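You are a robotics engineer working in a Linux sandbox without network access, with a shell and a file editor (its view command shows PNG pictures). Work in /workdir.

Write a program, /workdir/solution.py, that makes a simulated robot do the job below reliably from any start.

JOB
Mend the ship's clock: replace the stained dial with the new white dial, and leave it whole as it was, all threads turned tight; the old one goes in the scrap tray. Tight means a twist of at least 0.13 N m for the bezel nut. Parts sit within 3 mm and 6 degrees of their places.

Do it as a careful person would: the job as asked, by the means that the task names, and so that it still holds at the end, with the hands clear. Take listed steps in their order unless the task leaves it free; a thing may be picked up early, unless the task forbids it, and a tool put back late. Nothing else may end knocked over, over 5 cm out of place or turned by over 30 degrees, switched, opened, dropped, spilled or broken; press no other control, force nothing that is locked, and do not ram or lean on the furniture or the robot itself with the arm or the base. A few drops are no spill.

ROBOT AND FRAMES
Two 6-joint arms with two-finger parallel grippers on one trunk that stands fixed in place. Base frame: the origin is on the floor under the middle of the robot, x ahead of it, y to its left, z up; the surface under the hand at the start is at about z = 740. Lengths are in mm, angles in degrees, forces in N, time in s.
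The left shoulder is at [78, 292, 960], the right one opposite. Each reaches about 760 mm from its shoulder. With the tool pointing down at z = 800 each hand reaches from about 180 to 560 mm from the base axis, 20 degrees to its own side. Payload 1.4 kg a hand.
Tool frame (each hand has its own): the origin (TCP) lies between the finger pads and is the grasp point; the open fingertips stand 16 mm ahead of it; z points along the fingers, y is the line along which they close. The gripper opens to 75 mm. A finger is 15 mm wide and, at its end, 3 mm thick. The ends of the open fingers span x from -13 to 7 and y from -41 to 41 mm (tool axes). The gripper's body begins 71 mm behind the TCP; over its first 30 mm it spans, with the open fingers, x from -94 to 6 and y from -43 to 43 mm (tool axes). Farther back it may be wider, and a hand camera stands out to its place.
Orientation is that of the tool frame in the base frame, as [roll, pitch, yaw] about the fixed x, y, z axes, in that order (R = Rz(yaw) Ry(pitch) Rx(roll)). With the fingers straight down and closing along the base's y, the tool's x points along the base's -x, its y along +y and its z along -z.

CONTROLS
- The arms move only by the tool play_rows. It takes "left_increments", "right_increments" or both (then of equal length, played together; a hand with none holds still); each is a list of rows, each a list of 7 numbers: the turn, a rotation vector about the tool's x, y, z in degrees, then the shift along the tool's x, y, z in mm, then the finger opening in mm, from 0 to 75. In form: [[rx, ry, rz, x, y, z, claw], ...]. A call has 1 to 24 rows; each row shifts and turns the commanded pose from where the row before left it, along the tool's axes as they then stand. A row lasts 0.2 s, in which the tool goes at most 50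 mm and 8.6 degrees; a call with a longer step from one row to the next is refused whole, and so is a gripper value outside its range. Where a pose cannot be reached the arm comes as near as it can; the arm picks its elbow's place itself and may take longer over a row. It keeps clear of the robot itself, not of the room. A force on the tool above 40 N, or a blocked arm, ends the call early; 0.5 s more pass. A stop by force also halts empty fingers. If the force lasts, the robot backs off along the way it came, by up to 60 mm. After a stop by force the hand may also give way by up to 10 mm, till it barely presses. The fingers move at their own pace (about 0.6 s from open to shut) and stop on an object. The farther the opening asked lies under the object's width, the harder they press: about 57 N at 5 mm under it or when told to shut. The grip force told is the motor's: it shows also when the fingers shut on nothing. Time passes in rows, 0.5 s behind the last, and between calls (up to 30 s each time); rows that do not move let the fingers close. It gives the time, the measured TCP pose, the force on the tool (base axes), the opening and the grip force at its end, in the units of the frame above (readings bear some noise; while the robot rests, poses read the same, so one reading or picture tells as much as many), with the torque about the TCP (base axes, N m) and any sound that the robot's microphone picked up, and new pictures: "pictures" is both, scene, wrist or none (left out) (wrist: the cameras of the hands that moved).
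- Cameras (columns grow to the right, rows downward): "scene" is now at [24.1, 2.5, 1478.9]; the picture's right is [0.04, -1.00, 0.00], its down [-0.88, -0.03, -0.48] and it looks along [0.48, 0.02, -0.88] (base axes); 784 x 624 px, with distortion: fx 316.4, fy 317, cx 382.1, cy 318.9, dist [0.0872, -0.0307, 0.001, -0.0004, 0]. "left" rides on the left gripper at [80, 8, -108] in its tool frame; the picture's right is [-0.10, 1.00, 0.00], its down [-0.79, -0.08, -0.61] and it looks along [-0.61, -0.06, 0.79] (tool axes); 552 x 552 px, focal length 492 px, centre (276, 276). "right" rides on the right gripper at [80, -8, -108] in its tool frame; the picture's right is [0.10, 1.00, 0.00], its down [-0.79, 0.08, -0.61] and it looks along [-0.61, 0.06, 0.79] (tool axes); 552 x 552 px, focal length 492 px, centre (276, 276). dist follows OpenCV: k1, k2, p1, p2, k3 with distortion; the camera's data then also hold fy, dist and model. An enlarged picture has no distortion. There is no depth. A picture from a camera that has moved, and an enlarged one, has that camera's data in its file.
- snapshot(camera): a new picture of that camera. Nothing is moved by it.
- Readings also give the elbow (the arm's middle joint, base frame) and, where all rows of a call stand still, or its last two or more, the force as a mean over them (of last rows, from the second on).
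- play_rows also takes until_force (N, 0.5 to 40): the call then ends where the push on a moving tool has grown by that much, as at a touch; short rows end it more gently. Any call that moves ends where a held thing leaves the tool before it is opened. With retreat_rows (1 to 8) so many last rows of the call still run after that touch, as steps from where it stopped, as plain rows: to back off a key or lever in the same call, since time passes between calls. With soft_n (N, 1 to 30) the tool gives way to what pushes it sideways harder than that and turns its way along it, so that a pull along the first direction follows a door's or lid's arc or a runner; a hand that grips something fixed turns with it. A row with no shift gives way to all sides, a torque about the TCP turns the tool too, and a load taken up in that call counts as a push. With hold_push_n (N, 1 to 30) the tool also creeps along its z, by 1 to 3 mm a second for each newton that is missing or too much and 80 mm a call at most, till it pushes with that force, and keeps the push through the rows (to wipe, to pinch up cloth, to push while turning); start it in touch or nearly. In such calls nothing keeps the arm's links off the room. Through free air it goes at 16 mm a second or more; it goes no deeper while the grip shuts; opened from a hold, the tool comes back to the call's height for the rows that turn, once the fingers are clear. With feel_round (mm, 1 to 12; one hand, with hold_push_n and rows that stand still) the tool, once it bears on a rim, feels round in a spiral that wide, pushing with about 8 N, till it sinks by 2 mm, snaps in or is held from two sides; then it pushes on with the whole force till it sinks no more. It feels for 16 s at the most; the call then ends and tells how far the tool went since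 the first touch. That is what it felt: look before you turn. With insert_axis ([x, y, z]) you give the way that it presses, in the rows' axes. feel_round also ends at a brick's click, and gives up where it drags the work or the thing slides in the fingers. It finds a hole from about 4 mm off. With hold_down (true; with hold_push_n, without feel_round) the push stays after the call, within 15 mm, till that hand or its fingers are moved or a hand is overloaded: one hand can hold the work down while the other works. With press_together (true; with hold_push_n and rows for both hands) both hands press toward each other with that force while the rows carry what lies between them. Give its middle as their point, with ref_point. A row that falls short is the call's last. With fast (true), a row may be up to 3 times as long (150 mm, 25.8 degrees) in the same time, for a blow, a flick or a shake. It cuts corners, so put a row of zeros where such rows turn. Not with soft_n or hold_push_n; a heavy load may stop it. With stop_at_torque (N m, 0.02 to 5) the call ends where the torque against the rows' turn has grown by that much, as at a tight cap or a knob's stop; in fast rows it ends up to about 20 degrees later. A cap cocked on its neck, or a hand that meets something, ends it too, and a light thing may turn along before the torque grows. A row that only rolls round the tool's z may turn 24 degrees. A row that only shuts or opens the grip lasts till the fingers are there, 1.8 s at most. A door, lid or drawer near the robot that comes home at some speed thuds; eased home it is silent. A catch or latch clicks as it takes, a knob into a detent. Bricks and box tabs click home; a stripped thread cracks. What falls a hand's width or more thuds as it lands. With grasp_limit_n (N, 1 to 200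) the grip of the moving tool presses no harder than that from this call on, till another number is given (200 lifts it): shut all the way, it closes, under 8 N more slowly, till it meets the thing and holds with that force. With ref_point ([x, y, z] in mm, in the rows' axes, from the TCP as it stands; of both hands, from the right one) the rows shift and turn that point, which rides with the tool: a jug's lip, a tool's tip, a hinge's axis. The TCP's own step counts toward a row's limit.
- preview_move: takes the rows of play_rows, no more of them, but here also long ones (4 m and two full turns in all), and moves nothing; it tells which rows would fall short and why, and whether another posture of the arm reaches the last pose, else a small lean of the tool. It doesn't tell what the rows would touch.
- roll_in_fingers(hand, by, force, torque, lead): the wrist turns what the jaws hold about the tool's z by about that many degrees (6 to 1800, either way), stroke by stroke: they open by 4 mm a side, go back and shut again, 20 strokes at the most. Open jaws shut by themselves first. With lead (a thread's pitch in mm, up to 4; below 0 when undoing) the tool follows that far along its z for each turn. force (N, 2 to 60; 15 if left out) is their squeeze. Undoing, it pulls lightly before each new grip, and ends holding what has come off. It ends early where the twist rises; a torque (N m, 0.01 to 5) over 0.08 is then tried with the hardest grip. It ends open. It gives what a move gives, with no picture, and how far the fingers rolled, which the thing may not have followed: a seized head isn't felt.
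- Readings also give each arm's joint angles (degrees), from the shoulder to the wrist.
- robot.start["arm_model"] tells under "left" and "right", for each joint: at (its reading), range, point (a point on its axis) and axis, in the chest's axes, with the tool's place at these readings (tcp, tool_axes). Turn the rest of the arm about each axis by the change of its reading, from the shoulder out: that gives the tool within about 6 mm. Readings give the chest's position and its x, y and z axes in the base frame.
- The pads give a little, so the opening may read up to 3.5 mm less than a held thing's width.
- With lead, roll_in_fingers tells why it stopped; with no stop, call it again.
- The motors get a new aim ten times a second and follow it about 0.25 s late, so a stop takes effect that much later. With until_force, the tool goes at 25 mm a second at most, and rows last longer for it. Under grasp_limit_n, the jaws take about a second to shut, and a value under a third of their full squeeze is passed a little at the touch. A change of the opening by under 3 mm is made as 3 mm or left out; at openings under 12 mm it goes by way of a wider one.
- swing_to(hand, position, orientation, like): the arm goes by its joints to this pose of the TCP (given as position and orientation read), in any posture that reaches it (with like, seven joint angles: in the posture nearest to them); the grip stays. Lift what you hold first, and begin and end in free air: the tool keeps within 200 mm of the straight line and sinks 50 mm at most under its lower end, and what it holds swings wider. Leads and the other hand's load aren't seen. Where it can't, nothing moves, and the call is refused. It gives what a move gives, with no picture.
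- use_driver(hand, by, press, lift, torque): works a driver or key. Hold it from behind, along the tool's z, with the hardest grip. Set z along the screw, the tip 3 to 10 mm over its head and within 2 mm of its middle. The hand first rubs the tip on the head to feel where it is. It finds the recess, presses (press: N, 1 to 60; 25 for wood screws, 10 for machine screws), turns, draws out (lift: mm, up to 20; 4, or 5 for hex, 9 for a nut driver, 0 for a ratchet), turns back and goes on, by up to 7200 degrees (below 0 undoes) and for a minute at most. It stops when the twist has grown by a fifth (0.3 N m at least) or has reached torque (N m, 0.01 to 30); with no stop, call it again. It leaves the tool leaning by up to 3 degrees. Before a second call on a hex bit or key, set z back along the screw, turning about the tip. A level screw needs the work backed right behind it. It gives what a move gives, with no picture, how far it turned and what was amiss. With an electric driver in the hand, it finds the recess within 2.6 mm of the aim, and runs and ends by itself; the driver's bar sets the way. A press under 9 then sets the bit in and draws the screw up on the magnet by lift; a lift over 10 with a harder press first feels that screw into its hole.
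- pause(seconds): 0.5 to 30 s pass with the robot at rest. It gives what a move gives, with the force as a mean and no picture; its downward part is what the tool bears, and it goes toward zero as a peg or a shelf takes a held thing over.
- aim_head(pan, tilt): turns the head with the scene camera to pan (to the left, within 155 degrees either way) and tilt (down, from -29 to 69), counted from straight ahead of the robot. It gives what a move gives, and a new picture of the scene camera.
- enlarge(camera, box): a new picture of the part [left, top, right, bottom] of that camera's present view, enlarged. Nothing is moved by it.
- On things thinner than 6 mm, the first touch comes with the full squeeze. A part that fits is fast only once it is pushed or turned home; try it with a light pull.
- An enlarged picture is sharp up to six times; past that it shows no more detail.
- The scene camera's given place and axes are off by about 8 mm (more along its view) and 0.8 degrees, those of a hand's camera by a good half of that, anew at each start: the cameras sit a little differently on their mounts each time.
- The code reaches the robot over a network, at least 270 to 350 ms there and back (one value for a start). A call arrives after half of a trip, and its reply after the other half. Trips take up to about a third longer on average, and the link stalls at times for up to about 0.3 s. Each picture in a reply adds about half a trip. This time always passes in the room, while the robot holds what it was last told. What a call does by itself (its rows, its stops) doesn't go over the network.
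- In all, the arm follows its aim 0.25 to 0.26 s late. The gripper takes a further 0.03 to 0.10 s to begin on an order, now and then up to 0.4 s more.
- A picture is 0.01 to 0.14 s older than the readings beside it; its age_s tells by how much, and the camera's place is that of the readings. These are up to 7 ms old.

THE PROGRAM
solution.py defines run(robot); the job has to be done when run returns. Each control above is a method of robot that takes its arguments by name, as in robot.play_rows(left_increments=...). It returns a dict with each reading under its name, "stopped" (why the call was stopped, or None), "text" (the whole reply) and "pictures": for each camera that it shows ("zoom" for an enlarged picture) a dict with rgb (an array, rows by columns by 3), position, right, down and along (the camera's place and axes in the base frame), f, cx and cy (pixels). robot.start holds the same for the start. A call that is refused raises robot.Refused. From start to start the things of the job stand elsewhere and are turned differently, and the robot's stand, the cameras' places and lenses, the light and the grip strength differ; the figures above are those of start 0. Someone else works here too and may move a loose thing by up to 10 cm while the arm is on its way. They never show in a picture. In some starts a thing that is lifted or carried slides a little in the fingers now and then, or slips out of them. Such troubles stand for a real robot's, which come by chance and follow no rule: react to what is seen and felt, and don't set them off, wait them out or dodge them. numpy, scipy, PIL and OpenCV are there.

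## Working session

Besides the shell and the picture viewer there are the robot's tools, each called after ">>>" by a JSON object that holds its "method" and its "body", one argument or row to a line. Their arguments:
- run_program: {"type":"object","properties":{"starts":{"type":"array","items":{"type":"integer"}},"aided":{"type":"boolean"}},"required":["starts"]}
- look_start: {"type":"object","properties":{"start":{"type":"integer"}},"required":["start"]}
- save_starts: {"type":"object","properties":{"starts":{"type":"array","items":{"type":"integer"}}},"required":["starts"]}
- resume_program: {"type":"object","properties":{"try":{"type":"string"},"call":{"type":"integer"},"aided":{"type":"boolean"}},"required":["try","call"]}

Start 0 reads:
time_s: 0.0
left_position: [276.5, 186.6, 1006.5]
left_orientation: [179.5, -0.4, 179.8]
left_force: [0.2, -0.2, -0.2]
left_wrist_torque: [0.0, -0.02, 0.02]
left_width: 75.0
left_grip_force: 0.0
left_joint angles: [23.7, 3.4, 0.0, 95.2, 82.0, 90.3, 23.5]
left_elbow: [93.1, 285.9, 1224.0]
right_position: [311.3, -122.7, 971.1]
right_orientation: [-179.9, 0.2, -179.9]
right_force: [0.1, -0.2, 0.1]
right_wrist_torque: [0.02, -0.03, 0.05]
right_width: 75.0
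right_grip_force: 0.1
right_joint angles: [31.1, 15.8, 0.0, 88.6, 75.5, 90.2, 31.0]
right_elbow: [138.9, -252.9, 1213.9]
chest position: [-0.0, -0.0, 959.8]
chest axes: [[1.0, -0.0002, 0.0], [0.0002, 1.0, 0.0], [0.0, 0.0, 1.0]]
head pan, tilt: [2.0, 61.3]
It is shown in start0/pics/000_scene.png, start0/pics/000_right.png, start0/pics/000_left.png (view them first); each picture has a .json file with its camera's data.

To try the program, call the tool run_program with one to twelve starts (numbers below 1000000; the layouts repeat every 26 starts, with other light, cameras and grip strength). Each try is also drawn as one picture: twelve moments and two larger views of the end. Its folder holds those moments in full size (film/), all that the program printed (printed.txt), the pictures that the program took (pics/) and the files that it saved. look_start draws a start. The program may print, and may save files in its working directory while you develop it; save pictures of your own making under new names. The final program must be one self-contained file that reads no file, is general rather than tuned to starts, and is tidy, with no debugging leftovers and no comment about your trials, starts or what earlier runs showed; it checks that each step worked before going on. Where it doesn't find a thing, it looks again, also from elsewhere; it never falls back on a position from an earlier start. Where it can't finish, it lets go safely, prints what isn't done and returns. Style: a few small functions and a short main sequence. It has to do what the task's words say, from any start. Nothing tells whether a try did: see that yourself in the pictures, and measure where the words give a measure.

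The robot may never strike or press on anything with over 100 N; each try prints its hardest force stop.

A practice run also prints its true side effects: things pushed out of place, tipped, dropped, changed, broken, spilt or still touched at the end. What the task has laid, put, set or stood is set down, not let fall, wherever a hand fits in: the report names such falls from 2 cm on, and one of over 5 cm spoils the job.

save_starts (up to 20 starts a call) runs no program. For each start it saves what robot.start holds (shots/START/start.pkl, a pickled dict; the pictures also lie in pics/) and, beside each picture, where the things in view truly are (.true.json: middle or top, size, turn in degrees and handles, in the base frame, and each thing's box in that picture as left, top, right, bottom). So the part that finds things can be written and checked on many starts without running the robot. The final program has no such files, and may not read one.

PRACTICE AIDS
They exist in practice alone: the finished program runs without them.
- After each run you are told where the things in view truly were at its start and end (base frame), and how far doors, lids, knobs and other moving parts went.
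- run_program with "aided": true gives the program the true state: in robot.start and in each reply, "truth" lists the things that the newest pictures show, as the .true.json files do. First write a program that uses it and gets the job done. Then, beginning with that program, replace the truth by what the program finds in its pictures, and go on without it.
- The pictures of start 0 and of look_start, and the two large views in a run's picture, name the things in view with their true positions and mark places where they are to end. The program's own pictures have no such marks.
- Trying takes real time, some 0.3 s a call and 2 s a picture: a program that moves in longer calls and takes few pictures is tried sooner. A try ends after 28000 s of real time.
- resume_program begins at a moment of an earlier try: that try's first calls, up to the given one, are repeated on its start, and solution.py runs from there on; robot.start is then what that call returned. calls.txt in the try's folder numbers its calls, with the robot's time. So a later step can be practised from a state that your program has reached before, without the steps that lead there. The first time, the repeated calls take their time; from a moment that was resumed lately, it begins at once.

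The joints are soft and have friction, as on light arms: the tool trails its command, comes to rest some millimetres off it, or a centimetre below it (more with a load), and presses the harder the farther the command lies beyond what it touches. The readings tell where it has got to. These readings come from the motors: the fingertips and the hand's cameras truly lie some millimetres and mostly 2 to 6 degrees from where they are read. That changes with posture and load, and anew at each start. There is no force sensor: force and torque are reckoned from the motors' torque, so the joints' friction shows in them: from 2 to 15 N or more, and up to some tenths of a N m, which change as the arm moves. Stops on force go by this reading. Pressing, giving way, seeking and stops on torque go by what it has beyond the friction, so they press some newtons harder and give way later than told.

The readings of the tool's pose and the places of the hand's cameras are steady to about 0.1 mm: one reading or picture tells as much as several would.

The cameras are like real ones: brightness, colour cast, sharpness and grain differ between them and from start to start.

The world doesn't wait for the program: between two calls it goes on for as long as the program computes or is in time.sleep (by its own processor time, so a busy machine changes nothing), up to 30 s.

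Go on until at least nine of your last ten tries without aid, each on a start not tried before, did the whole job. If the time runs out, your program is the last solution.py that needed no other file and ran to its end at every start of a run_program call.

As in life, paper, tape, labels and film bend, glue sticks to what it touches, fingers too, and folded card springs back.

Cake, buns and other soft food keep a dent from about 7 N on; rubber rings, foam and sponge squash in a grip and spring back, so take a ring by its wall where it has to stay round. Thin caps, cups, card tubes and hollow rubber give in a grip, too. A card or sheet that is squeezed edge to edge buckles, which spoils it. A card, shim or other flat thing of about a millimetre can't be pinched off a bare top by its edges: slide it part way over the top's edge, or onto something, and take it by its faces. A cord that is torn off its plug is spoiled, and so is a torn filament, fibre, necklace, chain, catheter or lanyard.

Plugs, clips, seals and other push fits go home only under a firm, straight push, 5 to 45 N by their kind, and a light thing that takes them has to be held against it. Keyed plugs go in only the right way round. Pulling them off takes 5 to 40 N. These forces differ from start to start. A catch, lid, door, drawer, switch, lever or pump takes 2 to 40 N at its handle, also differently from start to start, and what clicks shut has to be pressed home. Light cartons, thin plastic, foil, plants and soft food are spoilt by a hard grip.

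```bash
cd /workdir; ls -laR . | head -50; cat start0/pics/*.json; nproc; free -g
```

```text
.:
total 16
drwxr-xr-x  4 agent agent 4096 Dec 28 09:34 .
drwxr-xr-x 22 root  root  4096 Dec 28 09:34 ..
drwxr-xr-x  2 agent agent 4096 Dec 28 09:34 pics
drwxr-xr-x  3 agent agent 4096 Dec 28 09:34 start0

./pics:
total 8
drwxr-xr-x 2 agent agent 4096 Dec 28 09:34 .
drwxr-xr-x 4 agent agent 4096 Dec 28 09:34 ..

./start0:
total 12
drwxr-xr-x 3 agent agent 4096 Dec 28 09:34 .
drwxr-xr-x 4 agent agent 4096 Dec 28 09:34 ..
drwxr-xr-x 2 agent agent 4096 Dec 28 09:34 pics

./start0/pics:
total 1352
drwxr-xr-x 2 agent agent   4096 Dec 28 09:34 .
drwxr-xr-x 3 agent agent   4096 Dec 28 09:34 ..
-rw-r--r-- 1 agent agent    196 Jan  1  1970 000_left.json
-rw-r--r-- 1 agent agent 394363 Jan  1  1970 000_left.png
-rw-r--r-- 1 agent agent    195 Jan  1  1970 000_right.json
-rw-r--r-- 1 agent agent 369762 Jan  1  1970 000_right.png
-rw-r--r-- 1 agent agent    269 Jan  1  1970 000_scene.json
-rw-r--r-- 1 agent agent 592282 Jan  1  1970 000_scene.png
{"position": [196.6, 194.3, 1114.5], "right": [0.1005, 0.995, 0.0065], "down": [0.7909, -0.0839, 0.6062], "along": [0.6036, -0.0558, -0.7953], "f": 492.2, "cx": 276.0, "cy": 276.0, "age_s": 0.038}{"position": [232.1, -130.3, 1078.8], "right": [-0.101, 0.9949, -0.0041], "down": [0.7834, 0.082, 0.6161], "along": [0.6133, 0.059, -0.7876], "f": 492.2, "cx": 276.0, "cy": 276.0, "age_s": 0.027}{"position": [24.1, 2.5, 1478.9], "right": [0.0353, -0.9994, 0.0], "down": [-0.8768, -0.031, -0.4799], "along": [0.4796, 0.017, -0.8773], "f": 316.4, "cx": 382.1, "cy": 318.9, "fy": 317.0, "dist": [0.0872, -0.0307, 0.001, -0.0004, 0], "model": "radial", "age_s": 0.046}2
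               total        used        free      shared  buff/cache   available
Mem:               3           0           3           0           0           3
Swap:              0           0           0
```

View /workdir/start0/pics/000_scene.png

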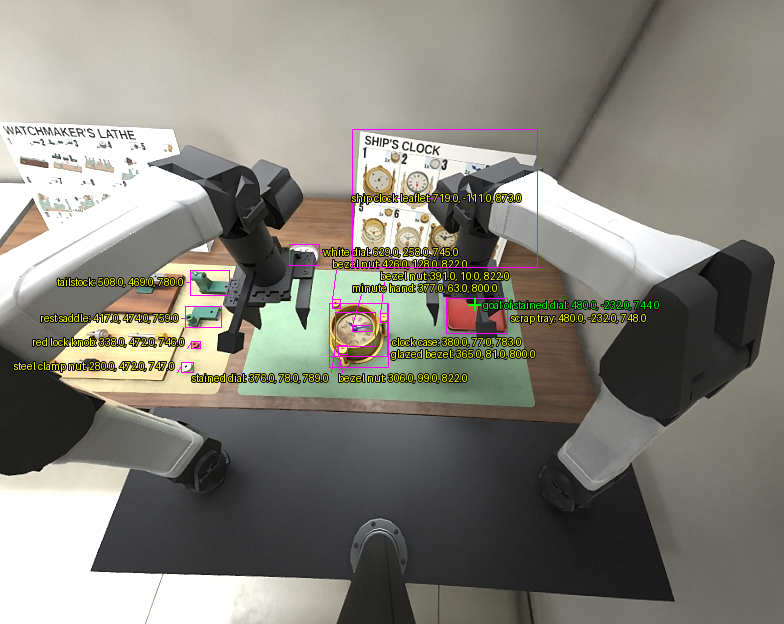

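View /workdir/start0/pics/000_right.png

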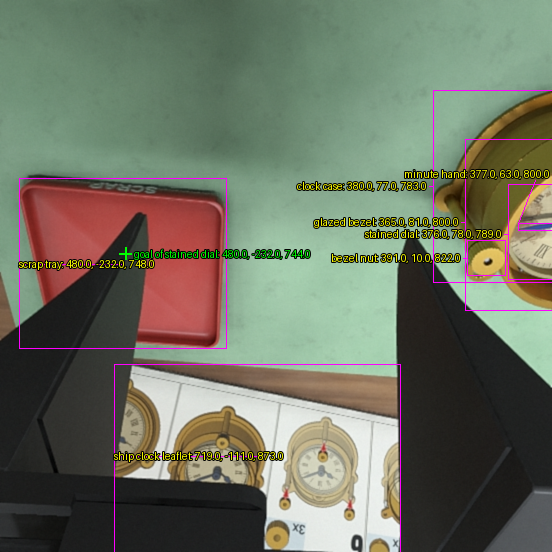

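View /workdir/start0/pics/000_left.png

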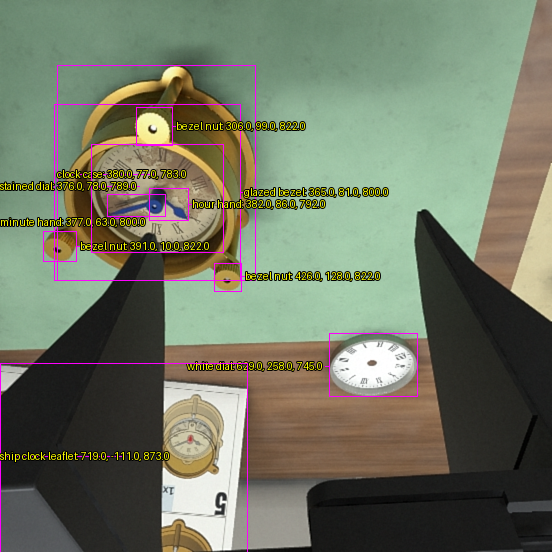

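>>> {"method": "save_starts", "body": {
  "starts": [0,1,2,3,4,5,6,7,8,9,10,11,12]
}}

```text
shots/0: start.pkl, pics/000_scene.true.json, pics/000_right.true.json, pics/000_left.true.json
shots/1: start.pkl, pics/000_scene.true.json, pics/000_right.true.json, pics/000_left.true.json
shots/2: start.pkl, pics/000_scene.true.json, pics/000_right.true.json, pics/000_left.true.json
shots/3: start.pkl, pics/000_scene.true.json, pics/000_right.true.json, pics/000_left.true.json
shots/4: start.pkl, pics/000_scene.true.json, pics/000_right.true.json, pics/000_left.true.json
shots/5: start.pkl, pics/000_scene.true.json, pics/000_right.true.json, pics/000_left.true.json
shots/6: start.pkl, pics/000_scene.true.json, pics/000_right.true.json, pics/000_left.true.json
shots/7: start.pkl, pics/000_scene.true.json, pics/000_right.true.json, pics/000_left.true.json
shots/8: start.pkl, pics/000_scene.true.json, pics/000_right.true.json, pics/000_left.true.json
shots/9: start.pkl, pics/000_scene.true.json, pics/000_right.true.json, pics/000_left.true.json
shots/10: start.pkl, pics/000_scene.true.json, pics/000_right.true.json, pics/000_left.true.json
shots/11: start.pkl, pics/000_scene.true.json, pics/000_right.true.json, pics/000_left.true.json
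shots/12: start.pkl, pics/000_scene.true.json, pics/000_right.true.json, pics/000_left.true.json
```

>>> {"method": "look_start", "body": {
  "start": 1
}}

```text
time_s: 0.0
left_position: [245.1, 478.3, 1018.1]
left_orientation: [179.0, 0.0, -179.9]
left_force: [-0.6, 0.2, -0.5]
left_wrist_torque: [0.03, 0.01, 0.0]
left_width: 74.9
left_grip_force: 0.1
left_joint angles: [-37.4, 3.8, 0.0, 92.0, 83.6, 90.8, -37.3]
left_elbow: [90.0, 323.2, 1223.1]
right_position: [254.3, -98.8, 1026.1]
right_orientation: [180.0, -0.3, -179.8]
right_force: [-0.9, 0.1, 0.5]
right_wrist_torque: [-0.02, 0.02, 0.01]
right_width: 74.9
right_grip_force: 0.1
right_joint angles: [40.1, 9.8, 0.0, 83.5, 86.9, 89.8, 39.9]
right_elbow: [108.9, -258.0, 1219.9]
chest position: [0.0, -0.1, 960.0]
chest axes: [[1.0, -0.0002, 0.0], [0.0002, 1.0, 0.0], [0.0, 0.0, 1.0]]
head pan, tilt: [6.7, 58.2]
pictures: runs/002_start1/pics/000_scene.png, runs/002_start1/pics/000_right.png, runs/002_start1/pics/000_left.png
```

```bash
cd /workdir; ls -R shots/0 runs; cat shots/0/pics/*.true.json; python3 -c "
import pickle
s=pickle.load(open('shots/0/start.pkl','rb'))
for k,v in s.items():
    if k!='pictures': print(k,':',v)
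for k,v in s['pictures'].items(): print(k,{a:(b if a!='rgb' else b.shape) for a,b in v.items()})
"; python3 -V; pip list 2>/dev/null
```

```text
runs:
002_start1

runs/002_start1:
pics

runs/002_start1/pics:
000_left.json
000_left.png
000_right.json
000_right.png
000_scene.json
000_scene.png

shots/0:
pics
start.pkl

shots/0/pics:
000_left.json
000_left.png
000_left.true.json
000_right.json
000_right.png
000_right.true.json
000_scene.json
000_scene.png
000_scene.true.json
{"time_s": 0.0, "things": [{"name": "clock case", "centre": [380.0, 77.0, 783.0], "size": [145.0, 174.0, 86.0], "yaw": -106.0, "tilt": 0, "foot_top_z": [740.0, 826.0], "box": [57, 65, 255, 280]}, {"name": "white dial", "centre": [629.0, 258.0, 745.0], "size": [97.0, 100.0, 11.0], "yaw": -102.0, "tilt": 0, "foot_top_z": [740.0, 751.0], "box": [329, 333, 417, 396]}, {"name": "glazed bezel", "centre": [365.0, 81.0, 800.0], "size": [141.0, 140.0, 32.0], "yaw": -106.0, "tilt": 0, "foot_top_z": [784.0, 816.0], "box": [54, 104, 240, 280]}, {"name": "hour hand", "centre": [382.0, 86.0, 792.0], "size": [30.0, 24.0, 9.0], "yaw": -106.0, "tilt": 0, "foot_top_z": [787.0, 796.0], "box": [149, 188, 188, 220]}, {"name": "minute hand", "centre": [377.0, 63.0, 800.0], "size": [42.0, 28.0, 8.0], "yaw": -106.0, "tilt": 0, "foot_top_z": [796.0, 804.0], "box": [107, 194, 165, 216]}, {"name": "bezel nut", "centre": [391.0, 10.0, 822.0], "size": [20.0, 19.0, 13.0], "yaw": -106.0, "tilt": 0, "foot_top_z": [816.0, 829.0], "box": [43, 231, 76, 261]}, {"name": "bezel nut", "centre": [426.0, 128.0, 822.0], "size": [20.0, 19.0, 13.0], "yaw": -106.0, "tilt": 0, "foot_top_z": [816.0, 829.0], "box": [214, 263, 241, 291]}, {"name": "bezel nut", "centre": [306.0, 99.0, 822.0], "size": [20.0, 19.0, 13.0], "yaw": -106.0, "tilt": 0, "foot_top_z":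 [816.0, 829.0], "box": [136, 107, 172, 145]}, {"name": "stained dial", "centre": [376.0, 78.0, 789.0], "size": [97.0, 100.0, 11.0], "yaw": -106.0, "tilt": 0, "foot_top_z": [784.0, 795.0], "box": [91, 144, 223, 252]}, {"name": "scrap tray", "top": [480.0, -232.0, 744.0], "size": [138.0, 138.0], "yaw": -90.0}, {"name": "scrap tray", "centre": [480.0, -232.0, 748.0], "size": [150.0, 150.0, 16.0], "yaw": -90.0, "tilt": 0, "foot_top_z": [740.0, 756.0]}, {"name": "steel clamp nut", "centre": [280.0, 472.0, 747.0], "size": [22.0, 21.0, 14.0], "yaw": -90.0, "tilt": 0, "foot_top_z": [740.0, 754.0]}, {"name": "red lock knob", "centre": [338.0, 472.0, 746.0], "size": [16.0, 15.0, 13.0], "yaw": -90.0, "tilt": 0, "foot_top_z": [740.0, 753.0]}, {"name": "rest saddle", "centre": [417.0, 474.0, 759.0], "size": [62.0, 57.0, 38.0], "yaw": -90.0, "tilt": 0, "foot_top_z": [740.0, 778.0]}, {"name": "ship clock leaflet", "centre": [719.0, -111.0, 873.0], "size": [420.0, 193.0, 265.0], "yaw": -101.0, "tilt": 0, "foot_top_z": [740.0, 1005.0], "box": [0, 363, 247, 552]}, {"name": "tailstock", "centre": [508.0, 469.0, 780.0], "size": [80.0, 34.0, 81.0], "yaw": -90.0, "tilt": 0, "foot_top_z": [740.0, 821.0]}]}{"time_s": 0.0, "things": [{"name": "clock case", "centre": [380.0, 77.0, 783.0], "size": [145.0, 174.0, 86.0], "yaw": -106.0, "tilt": 0, "foot_top_z": [740.0, 826.0], "box": [433, 90, 552, 282]}, {"name": "white dial", "centre": [629.0, 258.0, 745.0], "size": [97.0, 100.0, 11.0], "yaw": -102.0, "tilt": 0, "foot_top_z": [740.0, 751.0]}, {"name": "glazed bezel", "centre": [365.0, 81.0, 800.0], "size": [141.0, 140.0, 32.0], "yaw": -106.0, "tilt": 0, "foot_top_z": [784.0, 816.0], "box": [465, 139, 552, 310]}, {"name": "hour hand", "centre": [382.0, 86.0, 792.0], "size": [30.0, 24.0, 9.0], "yaw":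 -106.0, "tilt": 0, "foot_top_z": [787.0, 796.0]}, {"name": "minute hand", "centre": [377.0, 63.0, 800.0], "size": [42.0, 28.0, 8.0], "yaw": -106.0, "tilt": 0, "foot_top_z": [796.0, 804.0], "box": [518, 223, 552, 230]}, {"name": "bezel nut", "centre": [391.0, 10.0, 822.0], "size": [20.0, 19.0, 13.0], "yaw": -106.0, "tilt": 0, "foot_top_z": [816.0, 829.0], "box": [467, 240, 505, 275]}, {"name": "bezel nut", "centre": [426.0, 128.0, 822.0], "size": [20.0, 19.0, 13.0], "yaw": -106.0, "tilt": 0, "foot_top_z": [816.0, 829.0]}, {"name": "bezel nut", "centre": [306.0, 99.0, 822.0], "size": [20.0, 19.0, 13.0], "yaw": -106.0, "tilt": 0, "foot_top_z": [816.0, 829.0]}, {"name": "stained dial", "centre": [376.0, 78.0, 789.0], "size": [97.0, 100.0, 11.0], "yaw": -106.0, "tilt": 0, "foot_top_z": [784.0, 795.0], "box": [508, 184, 552, 279]}, {"name": "scrap tray", "top": [480.0, -232.0, 744.0], "size": [138.0, 138.0], "yaw": -90.0}, {"name": "scrap tray", "centre": [480.0, -232.0, 748.0], "size": [150.0, 150.0, 16.0], "yaw": -90.0, "tilt": 0, "foot_top_z": [740.0, 756.0], "box": [19, 178, 226, 348]}, {"name": "steel clamp nut", "centre": [280.0, 472.0, 747.0], "size": [22.0, 21.0, 14.0], "yaw": -90.0, "tilt": 0, "foot_top_z": [740.0, 754.0]}, {"name": "red lock knob", "centre": [338.0, 472.0, 746.0], "size": [16.0, 15.0, 13.0], "yaw": -90.0, "tilt": 0, "foot_top_z": [740.0, 753.0]}, {"name": "rest saddle", "centre": [417.0, 474.0, 759.0], "size": [62.0, 57.0, 38.0], "yaw": -90.0, "tilt": 0, "foot_top_z": [740.0, 778.0]}, {"name": "ship clock leaflet", "centre": [719.0, -111.0, 873.0], "size": [420.0, 193.0, 265.0], "yaw": -101.0, "tilt": 0, "foot_top_z": [740.0, 1005.0], "box": [114, 364, 400, 552]}, {"name": "tailstock", "centre": [508.0, 469.0, 780.0], "size": [80.0, 34.0, 81.0], "yaw":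 -90.0, "tilt": 0, "foot_top_z": [740.0, 821.0]}]}{"time_s": 0.0, "things": [{"name": "clock case", "centre": [380.0, 77.0, 783.0], "size": [145.0, 174.0, 86.0], "yaw": -106.0, "tilt": 0, "foot_top_z": [740.0, 826.0], "box": [329, 303, 388, 367]}, {"name": "white dial", "centre": [629.0, 258.0, 745.0], "size": [97.0, 100.0, 11.0], "yaw": -102.0, "tilt": 0, "foot_top_z": [740.0, 751.0], "box": [289, 244, 319, 265]}, {"name": "glazed bezel", "centre": [365.0, 81.0, 800.0], "size": [141.0, 140.0, 32.0], "yaw": -106.0, "tilt": 0, "foot_top_z": [784.0, 816.0], "box": [329, 303, 387, 356]}, {"name": "hour hand", "centre": [382.0, 86.0, 792.0], "size": [30.0, 24.0, 9.0], "yaw": -106.0, "tilt": 0, "foot_top_z": [787.0, 796.0]}, {"name": "minute hand", "centre": [377.0, 63.0, 800.0], "size": [42.0, 28.0, 8.0], "yaw": -106.0, "tilt": 0, "foot_top_z": [796.0, 804.0], "box": [352, 325, 371, 331]}, {"name": "bezel nut", "centre": [391.0, 10.0, 822.0], "size": [20.0, 19.0, 13.0], "yaw": -106.0, "tilt": 0, "foot_top_z": [816.0, 829.0], "box": [380, 313, 388, 322]}, {"name": "bezel nut", "centre": [426.0, 128.0, 822.0], "size": [20.0, 19.0, 13.0], "yaw": -106.0, "tilt": 0, "foot_top_z": [816.0, 829.0], "box": [332, 299, 340, 308]}, {"name": "bezel nut", "centre": [306.0, 99.0, 822.0], "size": [20.0, 19.0, 13.0], "yaw": -106.0, "tilt": 0, "foot_top_z": [816.0, 829.0], "box": [338, 345, 347, 354]}, {"name": "stained dial", "centre": [376.0, 78.0, 789.0], "size": [97.0, 100.0, 11.0], "yaw": -106.0, "tilt": 0, "foot_top_z": [784.0, 795.0], "box": [335, 312, 375, 346]}, {"name": "scrap tray", "top": [480.0, -232.0, 744.0], "size": [138.0, 138.0], "yaw": -90.0}, {"name": "scrap tray", "centre": [480.0, -232.0, 748.0], "size": [150.0, 150.0, 16.0], "yaw": -90.0, "tilt": 0, "foot_top_z": [740.0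, 756.0], "box": [446, 298, 507, 333]}, {"name": "steel clamp nut", "centre": [280.0, 472.0, 747.0], "size": [22.0, 21.0, 14.0], "yaw": -90.0, "tilt": 0, "foot_top_z": [740.0, 754.0], "box": [181, 362, 193, 372]}, {"name": "red lock knob", "centre": [338.0, 472.0, 746.0], "size": [16.0, 15.0, 13.0], "yaw": -90.0, "tilt": 0, "foot_top_z": [740.0, 753.0], "box": [191, 341, 200, 348]}, {"name": "rest saddle", "centre": [417.0, 474.0, 759.0], "size": [62.0, 57.0, 38.0], "yaw": -90.0, "tilt": 0, "foot_top_z": [740.0, 778.0], "box": [185, 306, 221, 327]}, {"name": "ship clock leaflet", "centre": [719.0, -111.0, 873.0], "size": [420.0, 193.0, 265.0], "yaw": -101.0, "tilt": 0, "foot_top_z": [740.0, 1005.0], "box": [352, 129, 537, 267]}, {"name": "tailstock", "centre": [508.0, 469.0, 780.0], "size": [80.0, 34.0, 81.0], "yaw": -90.0, "tilt": 0, "foot_top_z": [740.0, 821.0], "box": [190, 270, 229, 295]}]}stopped : None
text : time_s: 0.0
left_position: [276.5, 186.6, 1006.5]
left_orientation: [179.5, -0.4, 179.8]
left_force: [0.2, -0.2, -0.2]
left_wrist_torque: [0.0, -0.02, 0.02]
left_width: 75.0
left_grip_force: 0.0
left_joint angles: [23.7, 3.4, 0.0, 95.2, 82.0, 90.3, 23.5]
left_elbow: [93.1, 285.9, 1224.0]
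right_position: [311.3, -122.7, 971.1]
right_orientation: [-179.9, 0.2, -179.9]
right_force: [0.1, -0.2, 0.1]
right_wrist_torque: [0.02, -0.03, 0.05]
right_width: 75.0
right_grip_force: 0.1
right_joint angles: [31.1, 15.8, 0.0, 88.6, 75.5, 90.2, 31.0]
right_elbow: [138.9, -252.9, 1213.9]
chest position: [-0.0, -0.0, 959.8]
chest axes: [[1.0, -0.0002, 0.0], [0.0002, 1.0, 0.0], [0.0, 0.0, 1.0]]
head pan, tilt: [2.0, 61.3]
time_s : 0.0
left_position : [276.5, 186.6, 1006.5]
left_orientation : [179.5, -0.4, 179.8]
left_force : [0.2, -0.2, -0.2]
left_wrist_torque : [0.0, -0.02, 0.02]
left_width : 75.0
left_grip_force : 0.0
left_joint angles : [23.7, 3.4, 0.0, 95.2, 82.0, 90.3, 23.5]
left_elbow : [93.1, 285.9, 1224.0]
right_position : [311.3, -122.7, 971.1]
right_orientation : [-179.9, 0.2, -179.9]
right_force : [0.1, -0.2, 0.1]
right_wrist_torque : [0.02, -0.03, 0.05]
right_width : 75.0
right_grip_force : 0.1
right_joint angles : [31.1, 15.8, 0.0, 88.6, 75.5, 90.2, 31.0]
right_elbow : [138.9, -252.9, 1213.9]
chest position : [-0.0, -0.0, 959.8]
chest axes : [[1.0, -0.0002, 0.0], [0.0002, 1.0, 0.0], [0.0, 0.0, 1.0]]
head pan, tilt : [2.0, 61.3]
arm_model : {'left': {'at': [23.73, 3.37, 0.01, 95.21, 82.03, 90.28, 23.5], 'range': [[-148.0, 173.0], [-88.0, 118.0], [0.0, 0.0], [2.0, 175.0], [-88.0, 88.0], [2.0, 178.0], [-118.0, 118.0]], 'point': [[60.0, 300.0, -40.9], [78.3, 291.9, 0.0], [78.3, 291.9, 0.0], [92.5, 285.7, 263.5], [322.5, 184.6, 286.3], [357.9, 169.0, 211.9], [321.5, 185.2, 177.0]], 'axis': [[0.0, 0.0, -1.0], [0.4025, 0.9154, 0.0], [0.0, 0.0, 0.0], [0.4025, 0.9154, 0.0], [0.4025, 0.9154, 0.0], [0.9154, -0.4025, -0.0106], [0.0077, -0.0088, 0.9999]], 'slides': [False, False, False, False, False, False, False], 'tcp': [276.5, 186.6, 46.4], 'tool_axes': [[-1.0, 0.0041,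 0.0078], [0.0042, 1.0, 0.0087], [-0.0077, 0.0088, -0.9999]]}, 'right': {'at': [31.1, 15.78, 0.0, 88.56, 75.5, 90.23, 30.96], 'range': [[-148.0, 173.0], [-88.0, 118.0], [0.0, 0.0], [2.0, 175.0], [-88.0, 88.0], [2.0, 178.0], [-118.0, 118.0]], 'point': [[60.0, -300.0, -40.9], [77.1, -289.6, 0.0], [77.1, -289.6, 0.0], [138.6, -252.6, 254.1], [354.6, -122.3, 251.5], [388.6, -101.8, 177.6], [354.9, -122.3, 142.2]], 'axis': [[0.0, 0.0, 1.0], [-0.5165, 0.8563, 0.0], [0.0, 0.0, 0.0], [-0.5165, 0.8563, 0.0], [-0.5165, 0.8563, 0.0], [-0.8563, -0.5165, -0.0027], [0.0043, -0.002, -1.0]], 'slides': [False, False, False, False, False, False, False], 'tcp': [311.5, -122.7, 11.0], 'tool_axes': [[-1.0, -0.0024, -0.0043], [-0.0024, 1.0, -0.0021], [0.0043, -0.002, -1.0]]}}
scene {'position': array([  24.1,    2.5, 1478.9]), 'right': array([ 0.0353, -0.9994,  0.    ]), 'down': array([-0.8768, -0.031 , -0.4799]), 'along': array([ 0.4796,  0.017 , -0.8773]), 'f': 316.4, 'cx': 382.1, 'cy': 318.9, 'fy': 317.0, 'dist': array([ 0.0872, -0.0307,  0.001 , -0.0004,  0.    ]), 'model': 'radial', 'age_s': 0.046, 'rgb': (624, 784, 3)}
right {'position': array([ 232.1, -130.3, 1078.8]), 'right': array([-0.101 ,  0.9949, -0.0041]), 'down': array([0.7834, 0.082 , 0.6161]), 'along': array([ 0.6133,  0.059 , -0.7876]), 'f': 492.2, 'cx': 276.0, 'cy': 276.0, 'age_s': 0.027, 'rgb': (552, 552, 3)}
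left {'position': array([ 196.6,  194.3, 1114.5]), 'right': array([0.1005, 0.995 , 0.0065]), 'down': array([ 0.7909, -0.0839,  0.6062]), 'along': array([ 0.6036, -0.0558, -0.7953]), 'f': 492.2, 'cx': 276.0, 'cy': 276.0, 'age_s': 0.038, 'rgb': (552, 552, 3)}
Python 3.13.15
```

View /workdir/runs/002_start1/pics/000_scene.png

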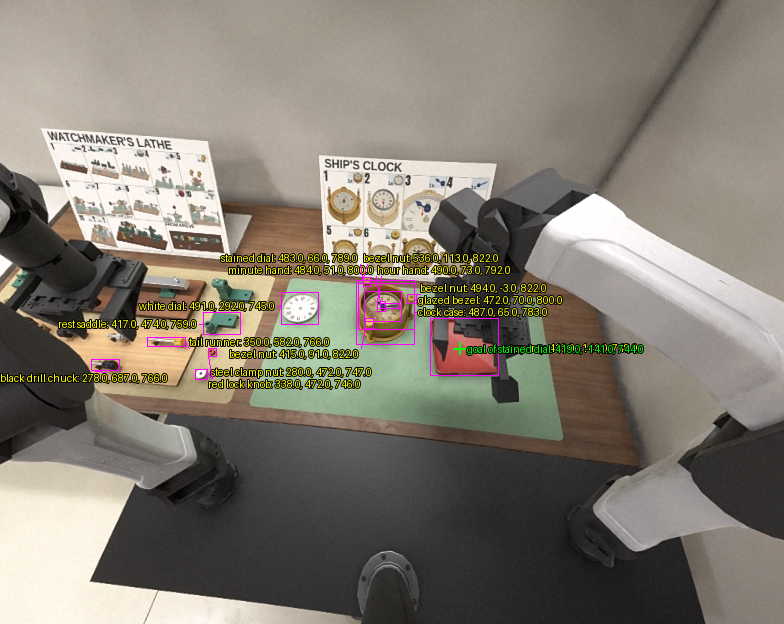

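>>> {"method": "save_starts", "body": {
  "starts": [13,14,15,16,17,18,19,20,21,22,23,24,25]
}}

```text
shots/13: start.pkl, pics/000_scene.true.json, pics/000_right.true.json, pics/000_left.true.json
shots/14: start.pkl, pics/000_scene.true.json, pics/000_right.true.json, pics/000_left.true.json
shots/15: start.pkl, pics/000_scene.true.json, pics/000_right.true.json, pics/000_left.true.json
shots/16: start.pkl, pics/000_scene.true.json, pics/000_right.true.json, pics/000_left.true.json
shots/17: start.pkl, pics/000_scene.true.json, pics/000_right.true.json, pics/000_left.true.json
shots/18: start.pkl, pics/000_scene.true.json, pics/000_right.true.json, pics/000_left.true.json
shots/19: start.pkl, pics/000_scene.true.json, pics/000_right.true.json, pics/000_left.true.json
shots/20: start.pkl, pics/000_scene.true.json, pics/000_right.true.json, pics/000_left.true.json
shots/21: start.pkl, pics/000_scene.true.json, pics/000_right.true.json, pics/000_left.true.json
shots/22: start.pkl, pics/000_scene.true.json, pics/000_right.true.json, pics/000_left.true.json
shots/23: start.pkl, pics/000_scene.true.json, pics/000_right.true.json, pics/000_left.true.json
shots/24: start.pkl, pics/000_scene.true.json, pics/000_right.true.json, pics/000_left.true.json
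shots/25: start.pkl, pics/000_scene.true.json, pics/000_right.true.json, pics/000_left.true.json
```

```bash
cd /workdir; cat > lay.py <<'E'
import json,pickle,sys
for i in range(26):
    try: t=json.load(open(f'shots/{i}/pics/000_scene.true.json'))['things']
    except: continue
    s=pickle.load(open(f'shots/{i}/start.pkl','rb'))
    o=f'{i:2d} '
    for n in ['clock case','stained dial','white dial','scrap tray','ship clock leaflet']:
        for x in t:
            if x['name']==n and 'centre' in x: o+=f"{n[:7]} {[int(v) for v in x['centre']]} {int(x['yaw'])} | "
    print(o, s['left_position'],s['right_position'],s['head pan, tilt'])
    print('     ',[(x['name'],[int(v) for v in x['centre'][:2]]) for x in t if 'centre' in x and x['name'] not in ['clock case','stained dial','white dial','scrap tray','ship clock leaflet','bezel nut','glazed bezel','hour hand','minute hand']])
E
python3 lay.py; python3 -c "import scipy,cv2,numpy;print(scipy.__version__,cv2.__version__,numpy.__version__)"; python3 -c "import matplotlib"; python3 -c "import mujoco"
```

```text
 0 clock c [380, 77, 783] -106 | stained [376, 78, 789] -106 | white d [629, 258, 745] -102 | scrap t [480, -232, 748] -90 | ship cl [719, -111, 873] -101 |  [276.5, 186.6, 1006.5] [311.3, -122.7, 971.1] [2.0, 61.3]
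      [('steel clamp nut', [280, 472]), ('red lock knob', [338, 472]), ('rest saddle', [417, 474]), ('tailstock', [508, 469])]
 1 clock c [487, 65, 783] -110 | stained [483, 66, 789] -110 | white d [491, 292, 745] -86 | scrap t [419, -141, 748] -83 |  [245.1, 478.3, 1018.1] [254.3, -98.8, 1026.1] [6.7, 58.2]
      [('steel clamp nut', [280, 472]), ('tail runner', [350, 582]), ('red lock knob', [338, 472]), ('rest saddle', [417, 474]), ('black drill chuck', [278, 687])]
 2 clock c [390, 77, 783] -51 | stained [387, 74, 789] -51 | white d [293, 304, 745] 162 | scrap t [430, -182, 748] -90 | ship cl [663, 86, 873] -103 |  [303.8, 138.4, 992.5] [255.3, -94.7, 1001.2] [5.0, 60.6]
      []
 3 clock c [390, 44, 783] -43 | stained [388, 41, 789] -43 | white d [395, 244, 745] 92 | scrap t [530, -182, 748] -90 |  [249.4, 109.6, 1020.1] [305.0, -134.7, 970.9] [-2.2, 61.4]
      []
 4 clock c [324, -9, 783] -130 | stained [322, -7, 789] -130 | white d [431, 179, 745] -179 | scrap t [480, -232, 748] -90 |  [262.0, 73.0, 971.0] [291.5, -162.8, 1010.8] [-0.4, 64.6]
      []
 5 clock c [368, -29, 783] -115 | stained [365, -27, 789] -115 | white d [368, 195, 745] 9 | scrap t [430, -232, 748] -90 | ship cl [663, 76, 873] -89 |  [315.9, 110.1, 970.5] [292.6, -161.4, 1019.2] [-8.8, 63.8]
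      [('red lock knob', [288, 472]), ('rest saddle', [367, 474]), ('tailstock', [458, 469])]
 6 clock c [273, 100, 783] -96 | stained [269, 101, 789] -96 | white d [399, -74, 745] 17 | scrap t [430, -232, 748] -90 |  [333.2, 262.3, 970.3] [264.6, -67.7, 970.7] [-19.0, 58.0]
      [('red lock knob', [288, 472]), ('rest saddle', [366, 474]), ('steel clamp nut', [230, 472]), ('tailstock', [458, 469]), ('tail runner', [300, 582])]
 7 clock c [362, -40, 783] -114 | stained [358, -38, 789] -114 | white d [446, 158, 745] -66 | scrap t [430, -232, 748] -90 | ship cl [648, 69, 873] -87 |  [269.9, 46.9, 971.8] [327.3, -221.2, 1028.2] [-1.9, 60.6]
      []
 8 clock c [373, 98, 783] -56 | stained [370, 96, 789] -56 | white d [345, 285, 745] 19 | scrap t [430, -182, 748] -90 | ship cl [655, 151, 873] -78 |  [290.1, 163.2, 1010.7] [266.6, -56.8, 970.3] [5.1, 63.1]
      [('red lock knob', [288, 522])]
 9 clock c [407, 48, 783] -48 | stained [404, 45, 789] -48 | white d [389, 374, 745] 149 | scrap t [430, -182, 748] -90 | ship cl [693, -6, 873] -97 |  [305.3, 134.3, 971.0] [300.8, -143.0, 970.3] [10.8, 61.1]
      []
10 clock c [367, 73, 783] -91 | stained [363, 73, 789] -91 | white d [581, 212, 745] -98 | scrap t [480, -232, 748] -90 |  [335.6, 208.0, 970.8] [310.8, -120.8, 994.8] [0.4, 60.4]
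      [('red lock knob', [338, 472]), ('steel clamp nut', [280, 472]), ('rest saddle', [417, 474]), ('tailstock', [508, 469]), ('tail runner', [350, 582])]
11 clock c [319, 55, 783] -63 | stained [315, 54, 789] -63 | white d [438, 275, 745] -23 | scrap t [430, -182, 748] -90 | ship cl [703, 135, 873] -94 |  [302.8, 135.7, 971.2] [258.8, -83.4, 1002.6] [6.7, 61.0]
      []
12 clock c [440, 74, 783] -71 | stained [436, 73, 789] -71 | white d [562, 251, 745] -4 | scrap t [530, -182, 748] -90 |  [294.7, 158.7, 971.1] [320.5, -93.6, 970.7] [-2.3, 59.2]
      [('steel clamp nut', [330, 522]), ('red lock knob', [388, 522])]
13 clock c [452, 47, 783] -89 | stained [449, 47, 789] -89 | white d [395, 258, 745] 110 | scrap t [430, -182, 748] -90 | ship cl [671, 49, 873] -94 |  [294.8, 157.1, 1013.1] [315.0, -109.9, 970.5] [10.0, 60.0]
      []
14 clock c [269, 45, 783] -61 | stained [266, 44, 789] -61 | white d [496, 0, 745] 11 | scrap t [430, -182, 748] -90 | ship cl [694, -25, 873] -91 |  [308.3, 130.3, 970.7] [314.1, -112.2, 970.8] [-7.9, 66.8]
      []
15 clock c [321, 9, 783] -76 | stained [317, 8, 789] -76 | white d [488, 315, 745] -94 | scrap t [430, -232, 748] -90 | ship cl [643, -110, 873] -93 |  [301.1, 139.6, 1007.3] [313.1, -121.9, 971.0] [-2.7, 65.5]
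      [('red lock knob', [288, 472]), ('steel clamp nut', [230, 472]), ('rest saddle', [367, 474])]
16 clock c [494, 72, 783] -94 | stained [490, 72, 789] -94 | white d [504, 300, 745] -66 | scrap t [530, -182, 748] -90 |  [329.7, 216.8, 970.1] [266.3, -62.6, 1003.6] [7.8, 56.4]
      [('steel clamp nut', [330, 522]), ('red lock knob', [388, 522]), ('rest saddle', [467, 524]), ('tailstock', [558, 519])]
17 clock c [489, 79, 783] -141 | stained [486, 82, 789] -141 | white d [480, 332, 745] -134 | scrap t [530, -182, 748] -90 | ship cl [747, 59, 873] -83 |  [346.0, 191.7, 970.8] [313.0, -112.3, 970.2] [7.3, 57.0]
      [('red lock knob', [388, 522]), ('rest saddle', [466, 524]), ('tailstock', [558, 519])]
18 clock c [434, 115, 783] -110 | stained [431, 117, 789] -110 | white d [387, 320, 745] 74 | scrap t [480, -182, 748] -90 |  [315.9, 236.0, 970.1] [269.1, -41.4, 971.1] [11.9, 59.2]
      [('red lock knob', [338, 522]), ('steel clamp nut', [280, 522]), ('rest saddle', [417, 524]), ('tailstock', [508, 519]), ('tail runner', [350, 632])]
19 clock c [399, 22, 783] -122 | stained [396, 24, 789] -122 | white d [564, 230, 745] 65 | scrap t [530, -182, 748] -90 |  [297.7, 146.2, 971.6] [260.0, -85.9, 994.0] [4.7, 60.8]
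      [('steel clamp nut', [330, 522]), ('red lock knob', [388, 522])]
20 clock c [435, 73, 783] -26 | stained [434, 70, 789] -26 | white d [402, 293, 745] -73 | scrap t [480, -232, 748] -90 |  [294.2, 157.7, 1017.1] [253.7, -98.4, 1013.5] [-1.0, 60.2]
      [('steel clamp nut', [280, 472]), ('red lock knob', [338, 472]), ('rest saddle', [417, 474])]
21 clock c [452, 8, 783] -100 | stained [449, 9, 789] -100 | white d [241, 155, 745] -107 | scrap t [430, -232, 748] -90 | ship cl [704, 29, 873] -87 |  [310.5, 120.0, 971.9] [310.1, -123.3, 970.8] [-1.5, 64.3]
      [('red lock knob', [288, 472]), ('rest saddle', [367, 474]), ('steel clamp nut', [230, 472]), ('tailstock', [458, 469])]
22 clock c [370, 48, 783] -74 | stained [366, 47, 789] -74 | white d [432, 277, 745] -8 | scrap t [430, -182, 748] -90 | ship cl [657, 7, 873] -92 |  [344.7, 192.8, 970.4] [313.8, -115.5, 970.5] [5.8, 59.8]
      [('rest saddle', [367, 524]), ('red lock knob', [288, 522]), ('tailstock', [458, 519])]
23 clock c [353, 31, 783] -122 | stained [350, 33, 789] -122 | white d [440, 262, 745] 176 | scrap t [480, -182, 748] -90 | ship cl [708, 44, 873] -87 |  [309.8, 124.4, 998.7] [305.8, -132.8, 970.8] [0.2, 64.0]
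      []
24 clock c [351, 113, 783] -103 | stained [347, 114, 789] -103 | white d [275, 308, 745] 41 | scrap t [574, 34, 748] -45 | ship cl [486, 424, 873] -34 |  [322.3, 287.8, 970.7] [270.9, -29.9, 970.7] [22.4, 62.8]
      [('tailstock', [98, 549]), ('rest saddle', [30, 488])]
25 clock c [381, -36, 783] -85 | stained [378, -37, 789] -85 | white d [423, 150, 745] 89 | scrap t [430, -282, 748] -90 | ship cl [630, 35, 873] -96 |  [265.4, 62.3, 971.9] [315.8, -234.3, 970.9] [-7.5, 62.6]
      [('red lock knob', [288, 422]), ('steel clamp nut', [230, 422]), ('rest saddle', [367, 424])]
1.16.1 4.12.0 2.3.5Traceback (most recent call last):
  File "<string>", line 1, in <module>
    import matplotlib
ModuleNotFoundError: No module named 'matplotlib'
```

```bash
cd /workdir; mkdir -p tmp; cat > mont.py <<'E'
import pickle,cv2,numpy as np
ims=[]
for i in range(26):
    s=pickle.load(open(f'shots/{i}/start.pkl','rb'))
    im=s['pictures']['scene']['rgb'][110:450,140:640,::-1].copy()
    cv2.putText(im,str(i),(5,25),0,0.9,(0,0,255),2)
    ims.append(im)
ims+= [ims[0]*0]*4
for k in range(3):
    g=ims[k*9:k*9+9]
    cv2.imwrite(f'tmp/m{k}.png',np.vstack([np.hstack(g[r*3:r*3+3]) for r in range(3)]))
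E
python3 mont.py
cat > solution.py <<'E'
import numpy as np
from scipy.spatial.transform import Rotation as Rot

def pose(r, h):
    return np.array(r[h+'_position']), Rot.from_euler('xyz', r[h+'_orientation'], degrees=True).as_matrix()

def down(yaw=0, pitch=0):
    return Rot.from_euler('z', yaw, degrees=True).as_matrix() @ Rot.from_euler('y', pitch, degrees=True).as_matrix() @ np.diag([-1., 1, -1])

def rows(p, R, p2, R2, claw):
    rv = Rot.from_matrix(R.T @ R2).as_rotvec()
    n = int(max(1, np.ceil(np.linalg.norm(p2-p)/30), np.ceil(np.degrees(np.linalg.norm(rv))/7)))
    out = []
    for i in range(n):
        Ri = R @ Rot.from_rotvec(rv*i/n).as_matrix()
        out.append(list(np.degrees(rv/n)) + list(Ri.T @ (p2-p)/n) + [claw])
    return out

def run(robot):
    r = robot.start
    def go(h, p2, R2, claw=75, **k):
        nonlocal r
        p, R = pose(r, h)
        r = robot.play_rows(**{h+'_increments': rows(p, R, np.array(p2, float), R2, claw)}, **k)
        print(h, p2, '->', r['text'])
    go('right', [280, -380, 1000], down())
    go('left', [280, 380, 1000], down())
    r = robot.aim_head(pan=0, tilt=50)
    print(r['text'])
    t = [x for x in r['truth'] if 'leaflet' in x['name']] if isinstance(r['truth'], list) else r['truth']
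    print(t)
    b = t[0]['box']
    robot.enlarge(camera='scene', box=b)
    mx, my = (b[0]+b[2])//2, (b[1]+b[3])//2
    robot.enlarge(camera='scene', box=[b[0], b[1], mx, my+10])
    robot.enlarge(camera='scene', box=[mx, b[1], b[2], my+10])
    robot.enlarge(camera='scene', box=[b[0], my-10, mx, b[3]])
    robot.enlarge(camera='scene', box=[mx, my-10, b[2], b[3]])
    for x in r['truth']:
        if x['name'] in ('clock case', 'white dial'):
            b = x['box']
            robot.enlarge(camera='scene', box=[b[0]-10, b[1]-10, b[2]+10, b[3]+10])
    c = [x for x in r['truth'] if x['name'] == 'stained dial'][0]['centre']
    w = [x for x in r['truth'] if x['name'] == 'white dial'][0]['centre']
    go('left', [c[0]-30, c[1], 900], down(), pictures='wrist')
    go('left', [c[0], c[1], 860], down(), pictures='wrist')
    robot.enlarge(camera='left', box=[100, 50, 450, 400])
    go('left', [c[0], c[1], 900], down(0, 30), pictures='wrist')
    robot.enlarge(camera='left', box=[100, 50, 450, 400])
    go('left', [w[0], w[1], 900], down(), pictures='wrist')
    go('left', [w[0], w[1], 810], down(), pictures='wrist')
    robot.enlarge(camera='left', box=[100, 50, 450, 400])
E
```

```text
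(no output)
```

>>> {"method": "run_program", "body": {
  "starts": [13],
  "aided": true
}}

```text
start 13: the program crashed; ended at 7 s after 3 calls; force stops 0; side effects: none; picture: runs/004_start13/film.png
truly, at the start (base frame, mm): clock case middle [452.0, 47.0, 783.0], turned -89.0 degrees; white dial middle [395.0, 258.0, 745.0], turned 110.0 degrees; glazed bezel middle [437.0, 47.0, 800.0], turned -89.0 degrees; hour hand middle [452.0, 56.0, 792.0], turned -89.0 degrees; minute hand middle [455.0, 33.0, 800.0], turned -89.0 degrees; bezel nut middle [484.0, -14.0, 822.0], turned -89.0 degrees; bezel nut middle [481.0, 109.0, 822.0], turned -89.0 degrees; bezel nut middle [376.0, 45.0, 822.0], turned -89.0 degrees; stained dial middle [449.0, 47.0, 789.0], turned -89.0 degrees; scrap tray top [430.0, -182.0, 744.0], turned -90.0 degrees; scrap tray middle [430.0, -182.0, 748.0], turned -90.0 degrees; ship clock leaflet middle [671.0, 49.0, 873.0], turned -94.0 degrees
truly, at the end (base frame, mm): clock case middle [452.0, 47.0, 783.0], turned -89.0 degrees; white dial middle [395.0, 258.0, 745.0], turned 110.0 degrees; glazed bezel middle [437.0, 47.0, 800.0], turned -89.0 degrees; hour hand middle [452.0, 56.0, 792.0], turned -89.0 degrees; minute hand middle [455.0, 33.0, 800.0], turned -89.0 degrees; bezel nut middle [484.0, -14.0, 822.0], turned -89.0 degrees; bezel nut middle [481.0, 109.0, 822.0], turned -89.0 degrees; bezel nut middle [376.0, 45.0, 822.0], turned -89.0 degrees; stained dial middle [449.0, 47.0, 789.0], turned -89.0 degrees; scrap tray top [430.0, -182.0, 744.0], turned -90.0 degrees; red lock knob middle [288.0, 522.0, 746.0], turned -90.0 degrees; steel clamp nut middle [230.0, 522.0, 747.0], turned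 -90.0 degrees; rest saddle middle [366.0, 524.0, 759.0], turned -90.0 degrees; tailstock middle [458.0, 519.0, 780.0], turned -90.0 degrees; tail runner middle [300.0, 632.0, 766.0], turned -90.0 degrees; scrap tray middle [430.0, -182.0, 748.0], turned -90.0 degrees
01, -0.04]
left_width: 75.0
left_grip_force: 0.1
left_joint angles: [27.0, 9.5, 0.0, 86.7, 83.9, 89.8, 27.1]
left_elbow: [116.9, 271.0, 1220.1]
right_position: [278.3, -382.8, 1000.3]
right_orientation: [-179.5, 0.0, 179.8]
right_force: [-3.2, 1.4, -2.4]
right_wrist_torque: [-0.06, -0.03, -0.07]
right_width: 75.0
right_grip_force: 0.0
right_joint angles: [-17.2, 0.6, 0.0, 99.4, 79.9, 90.5, -17.0]
right_elbow: [82.0, -307.0, 1224.0]
right joints allow a turn about the tool's z of: [140.0, -100.0]
chest position: [-0.0, 0.0, 960.0]
chest axes: [[1.0, 0.0, 0.0], [0.0, 1.0, 0.0], [0.0, 0.0, 1.0]]
head pan, tilt: [10.0, 60.0]
left [280, 380, 1000] -> time_s: 5.2
left_position: [278.5, 381.2, 999.8]
left_orientation: [179.5, -0.7, -179.8]
left_force: [-1.8, -1.3, -1.9]
left_wrist_torque: [0.05, 0.01, 0.04]
left_width: 75.0
left_grip_force: 0.1
left_joint angles: [-16.8, 1.1, 0.0, 99.1, 80.3, 90.6, -16.6]
left_elbow: [83.8, 307.0, 1223.9]
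right_position: [278.6, -382.7, 1000.3]
right_orientation: [-179.5, 0.0, 179.8]
right_force: [-2.1, 0.2, -2.3]
right_wrist_torque: [-0.07, -0.02, 0.0]
right_width: 75.0
right_grip_force: 0.0
right_joint angles: [-17.2, 0.6, 0.0, 99.4, 79.8, 90.5, -17.0]
right_elbow: [82.0, -307.0, 1224.0]
left joints allow a turn about the tool's z of: [100.0, -140.0]
chest position: [-0.0, 0.0, 960.0]
chest axes: [[1.0, 0.0, 0.0], [0.0, 1.0, 0.0], [0.0, 0.0, 1.0]]
head pan, tilt: [10.0, 60.0]
time_s: 6.7
left_position: [278.6, 381.4, 999.7]
left_orientation: [179.5, -0.6, -179.8]
left_force: [-0.4, -1.2, -0.5]
left_wrist_torque: [0.04, 0.04, 0.02]
left_width: 75.0
left_grip_force: 0.1
left_joint angles: [-16.8, 1.1, 0.0, 99.1, 80.3, 90.6, -16.7]
left_elbow: [83.8, 307.0, 1223.9]
right_position: [278.6, -382.8, 1000.4]
right_orientation: [-179.5, 0.1, 179.8]
right_force: [-0.6, 0.5, -1.5]
right_wrist_torque: [-0.09, -0.03, 0.01]
right_width: 75.0
right_grip_force: 0.1
right_joint angles: [-17.2, 0.6, 0.0, 99.4, 79.8, 90.5, -17.0]
right_elbow: [82.0, -307.0, 1224.0]
chest position: [-0.0, 0.0, 960.0]
chest axes: [[1.0, 0.0, 0.0], [0.0, 1.0, 0.0], [0.0, 0.0, 1.0]]
head pan, tilt: [0.0, 50.0]
[]
Traceback (most recent call last):
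  File "solution.py", line 32, in run
    b = t[0]['box']
        ~^^^
IndexError: list index out of range
```

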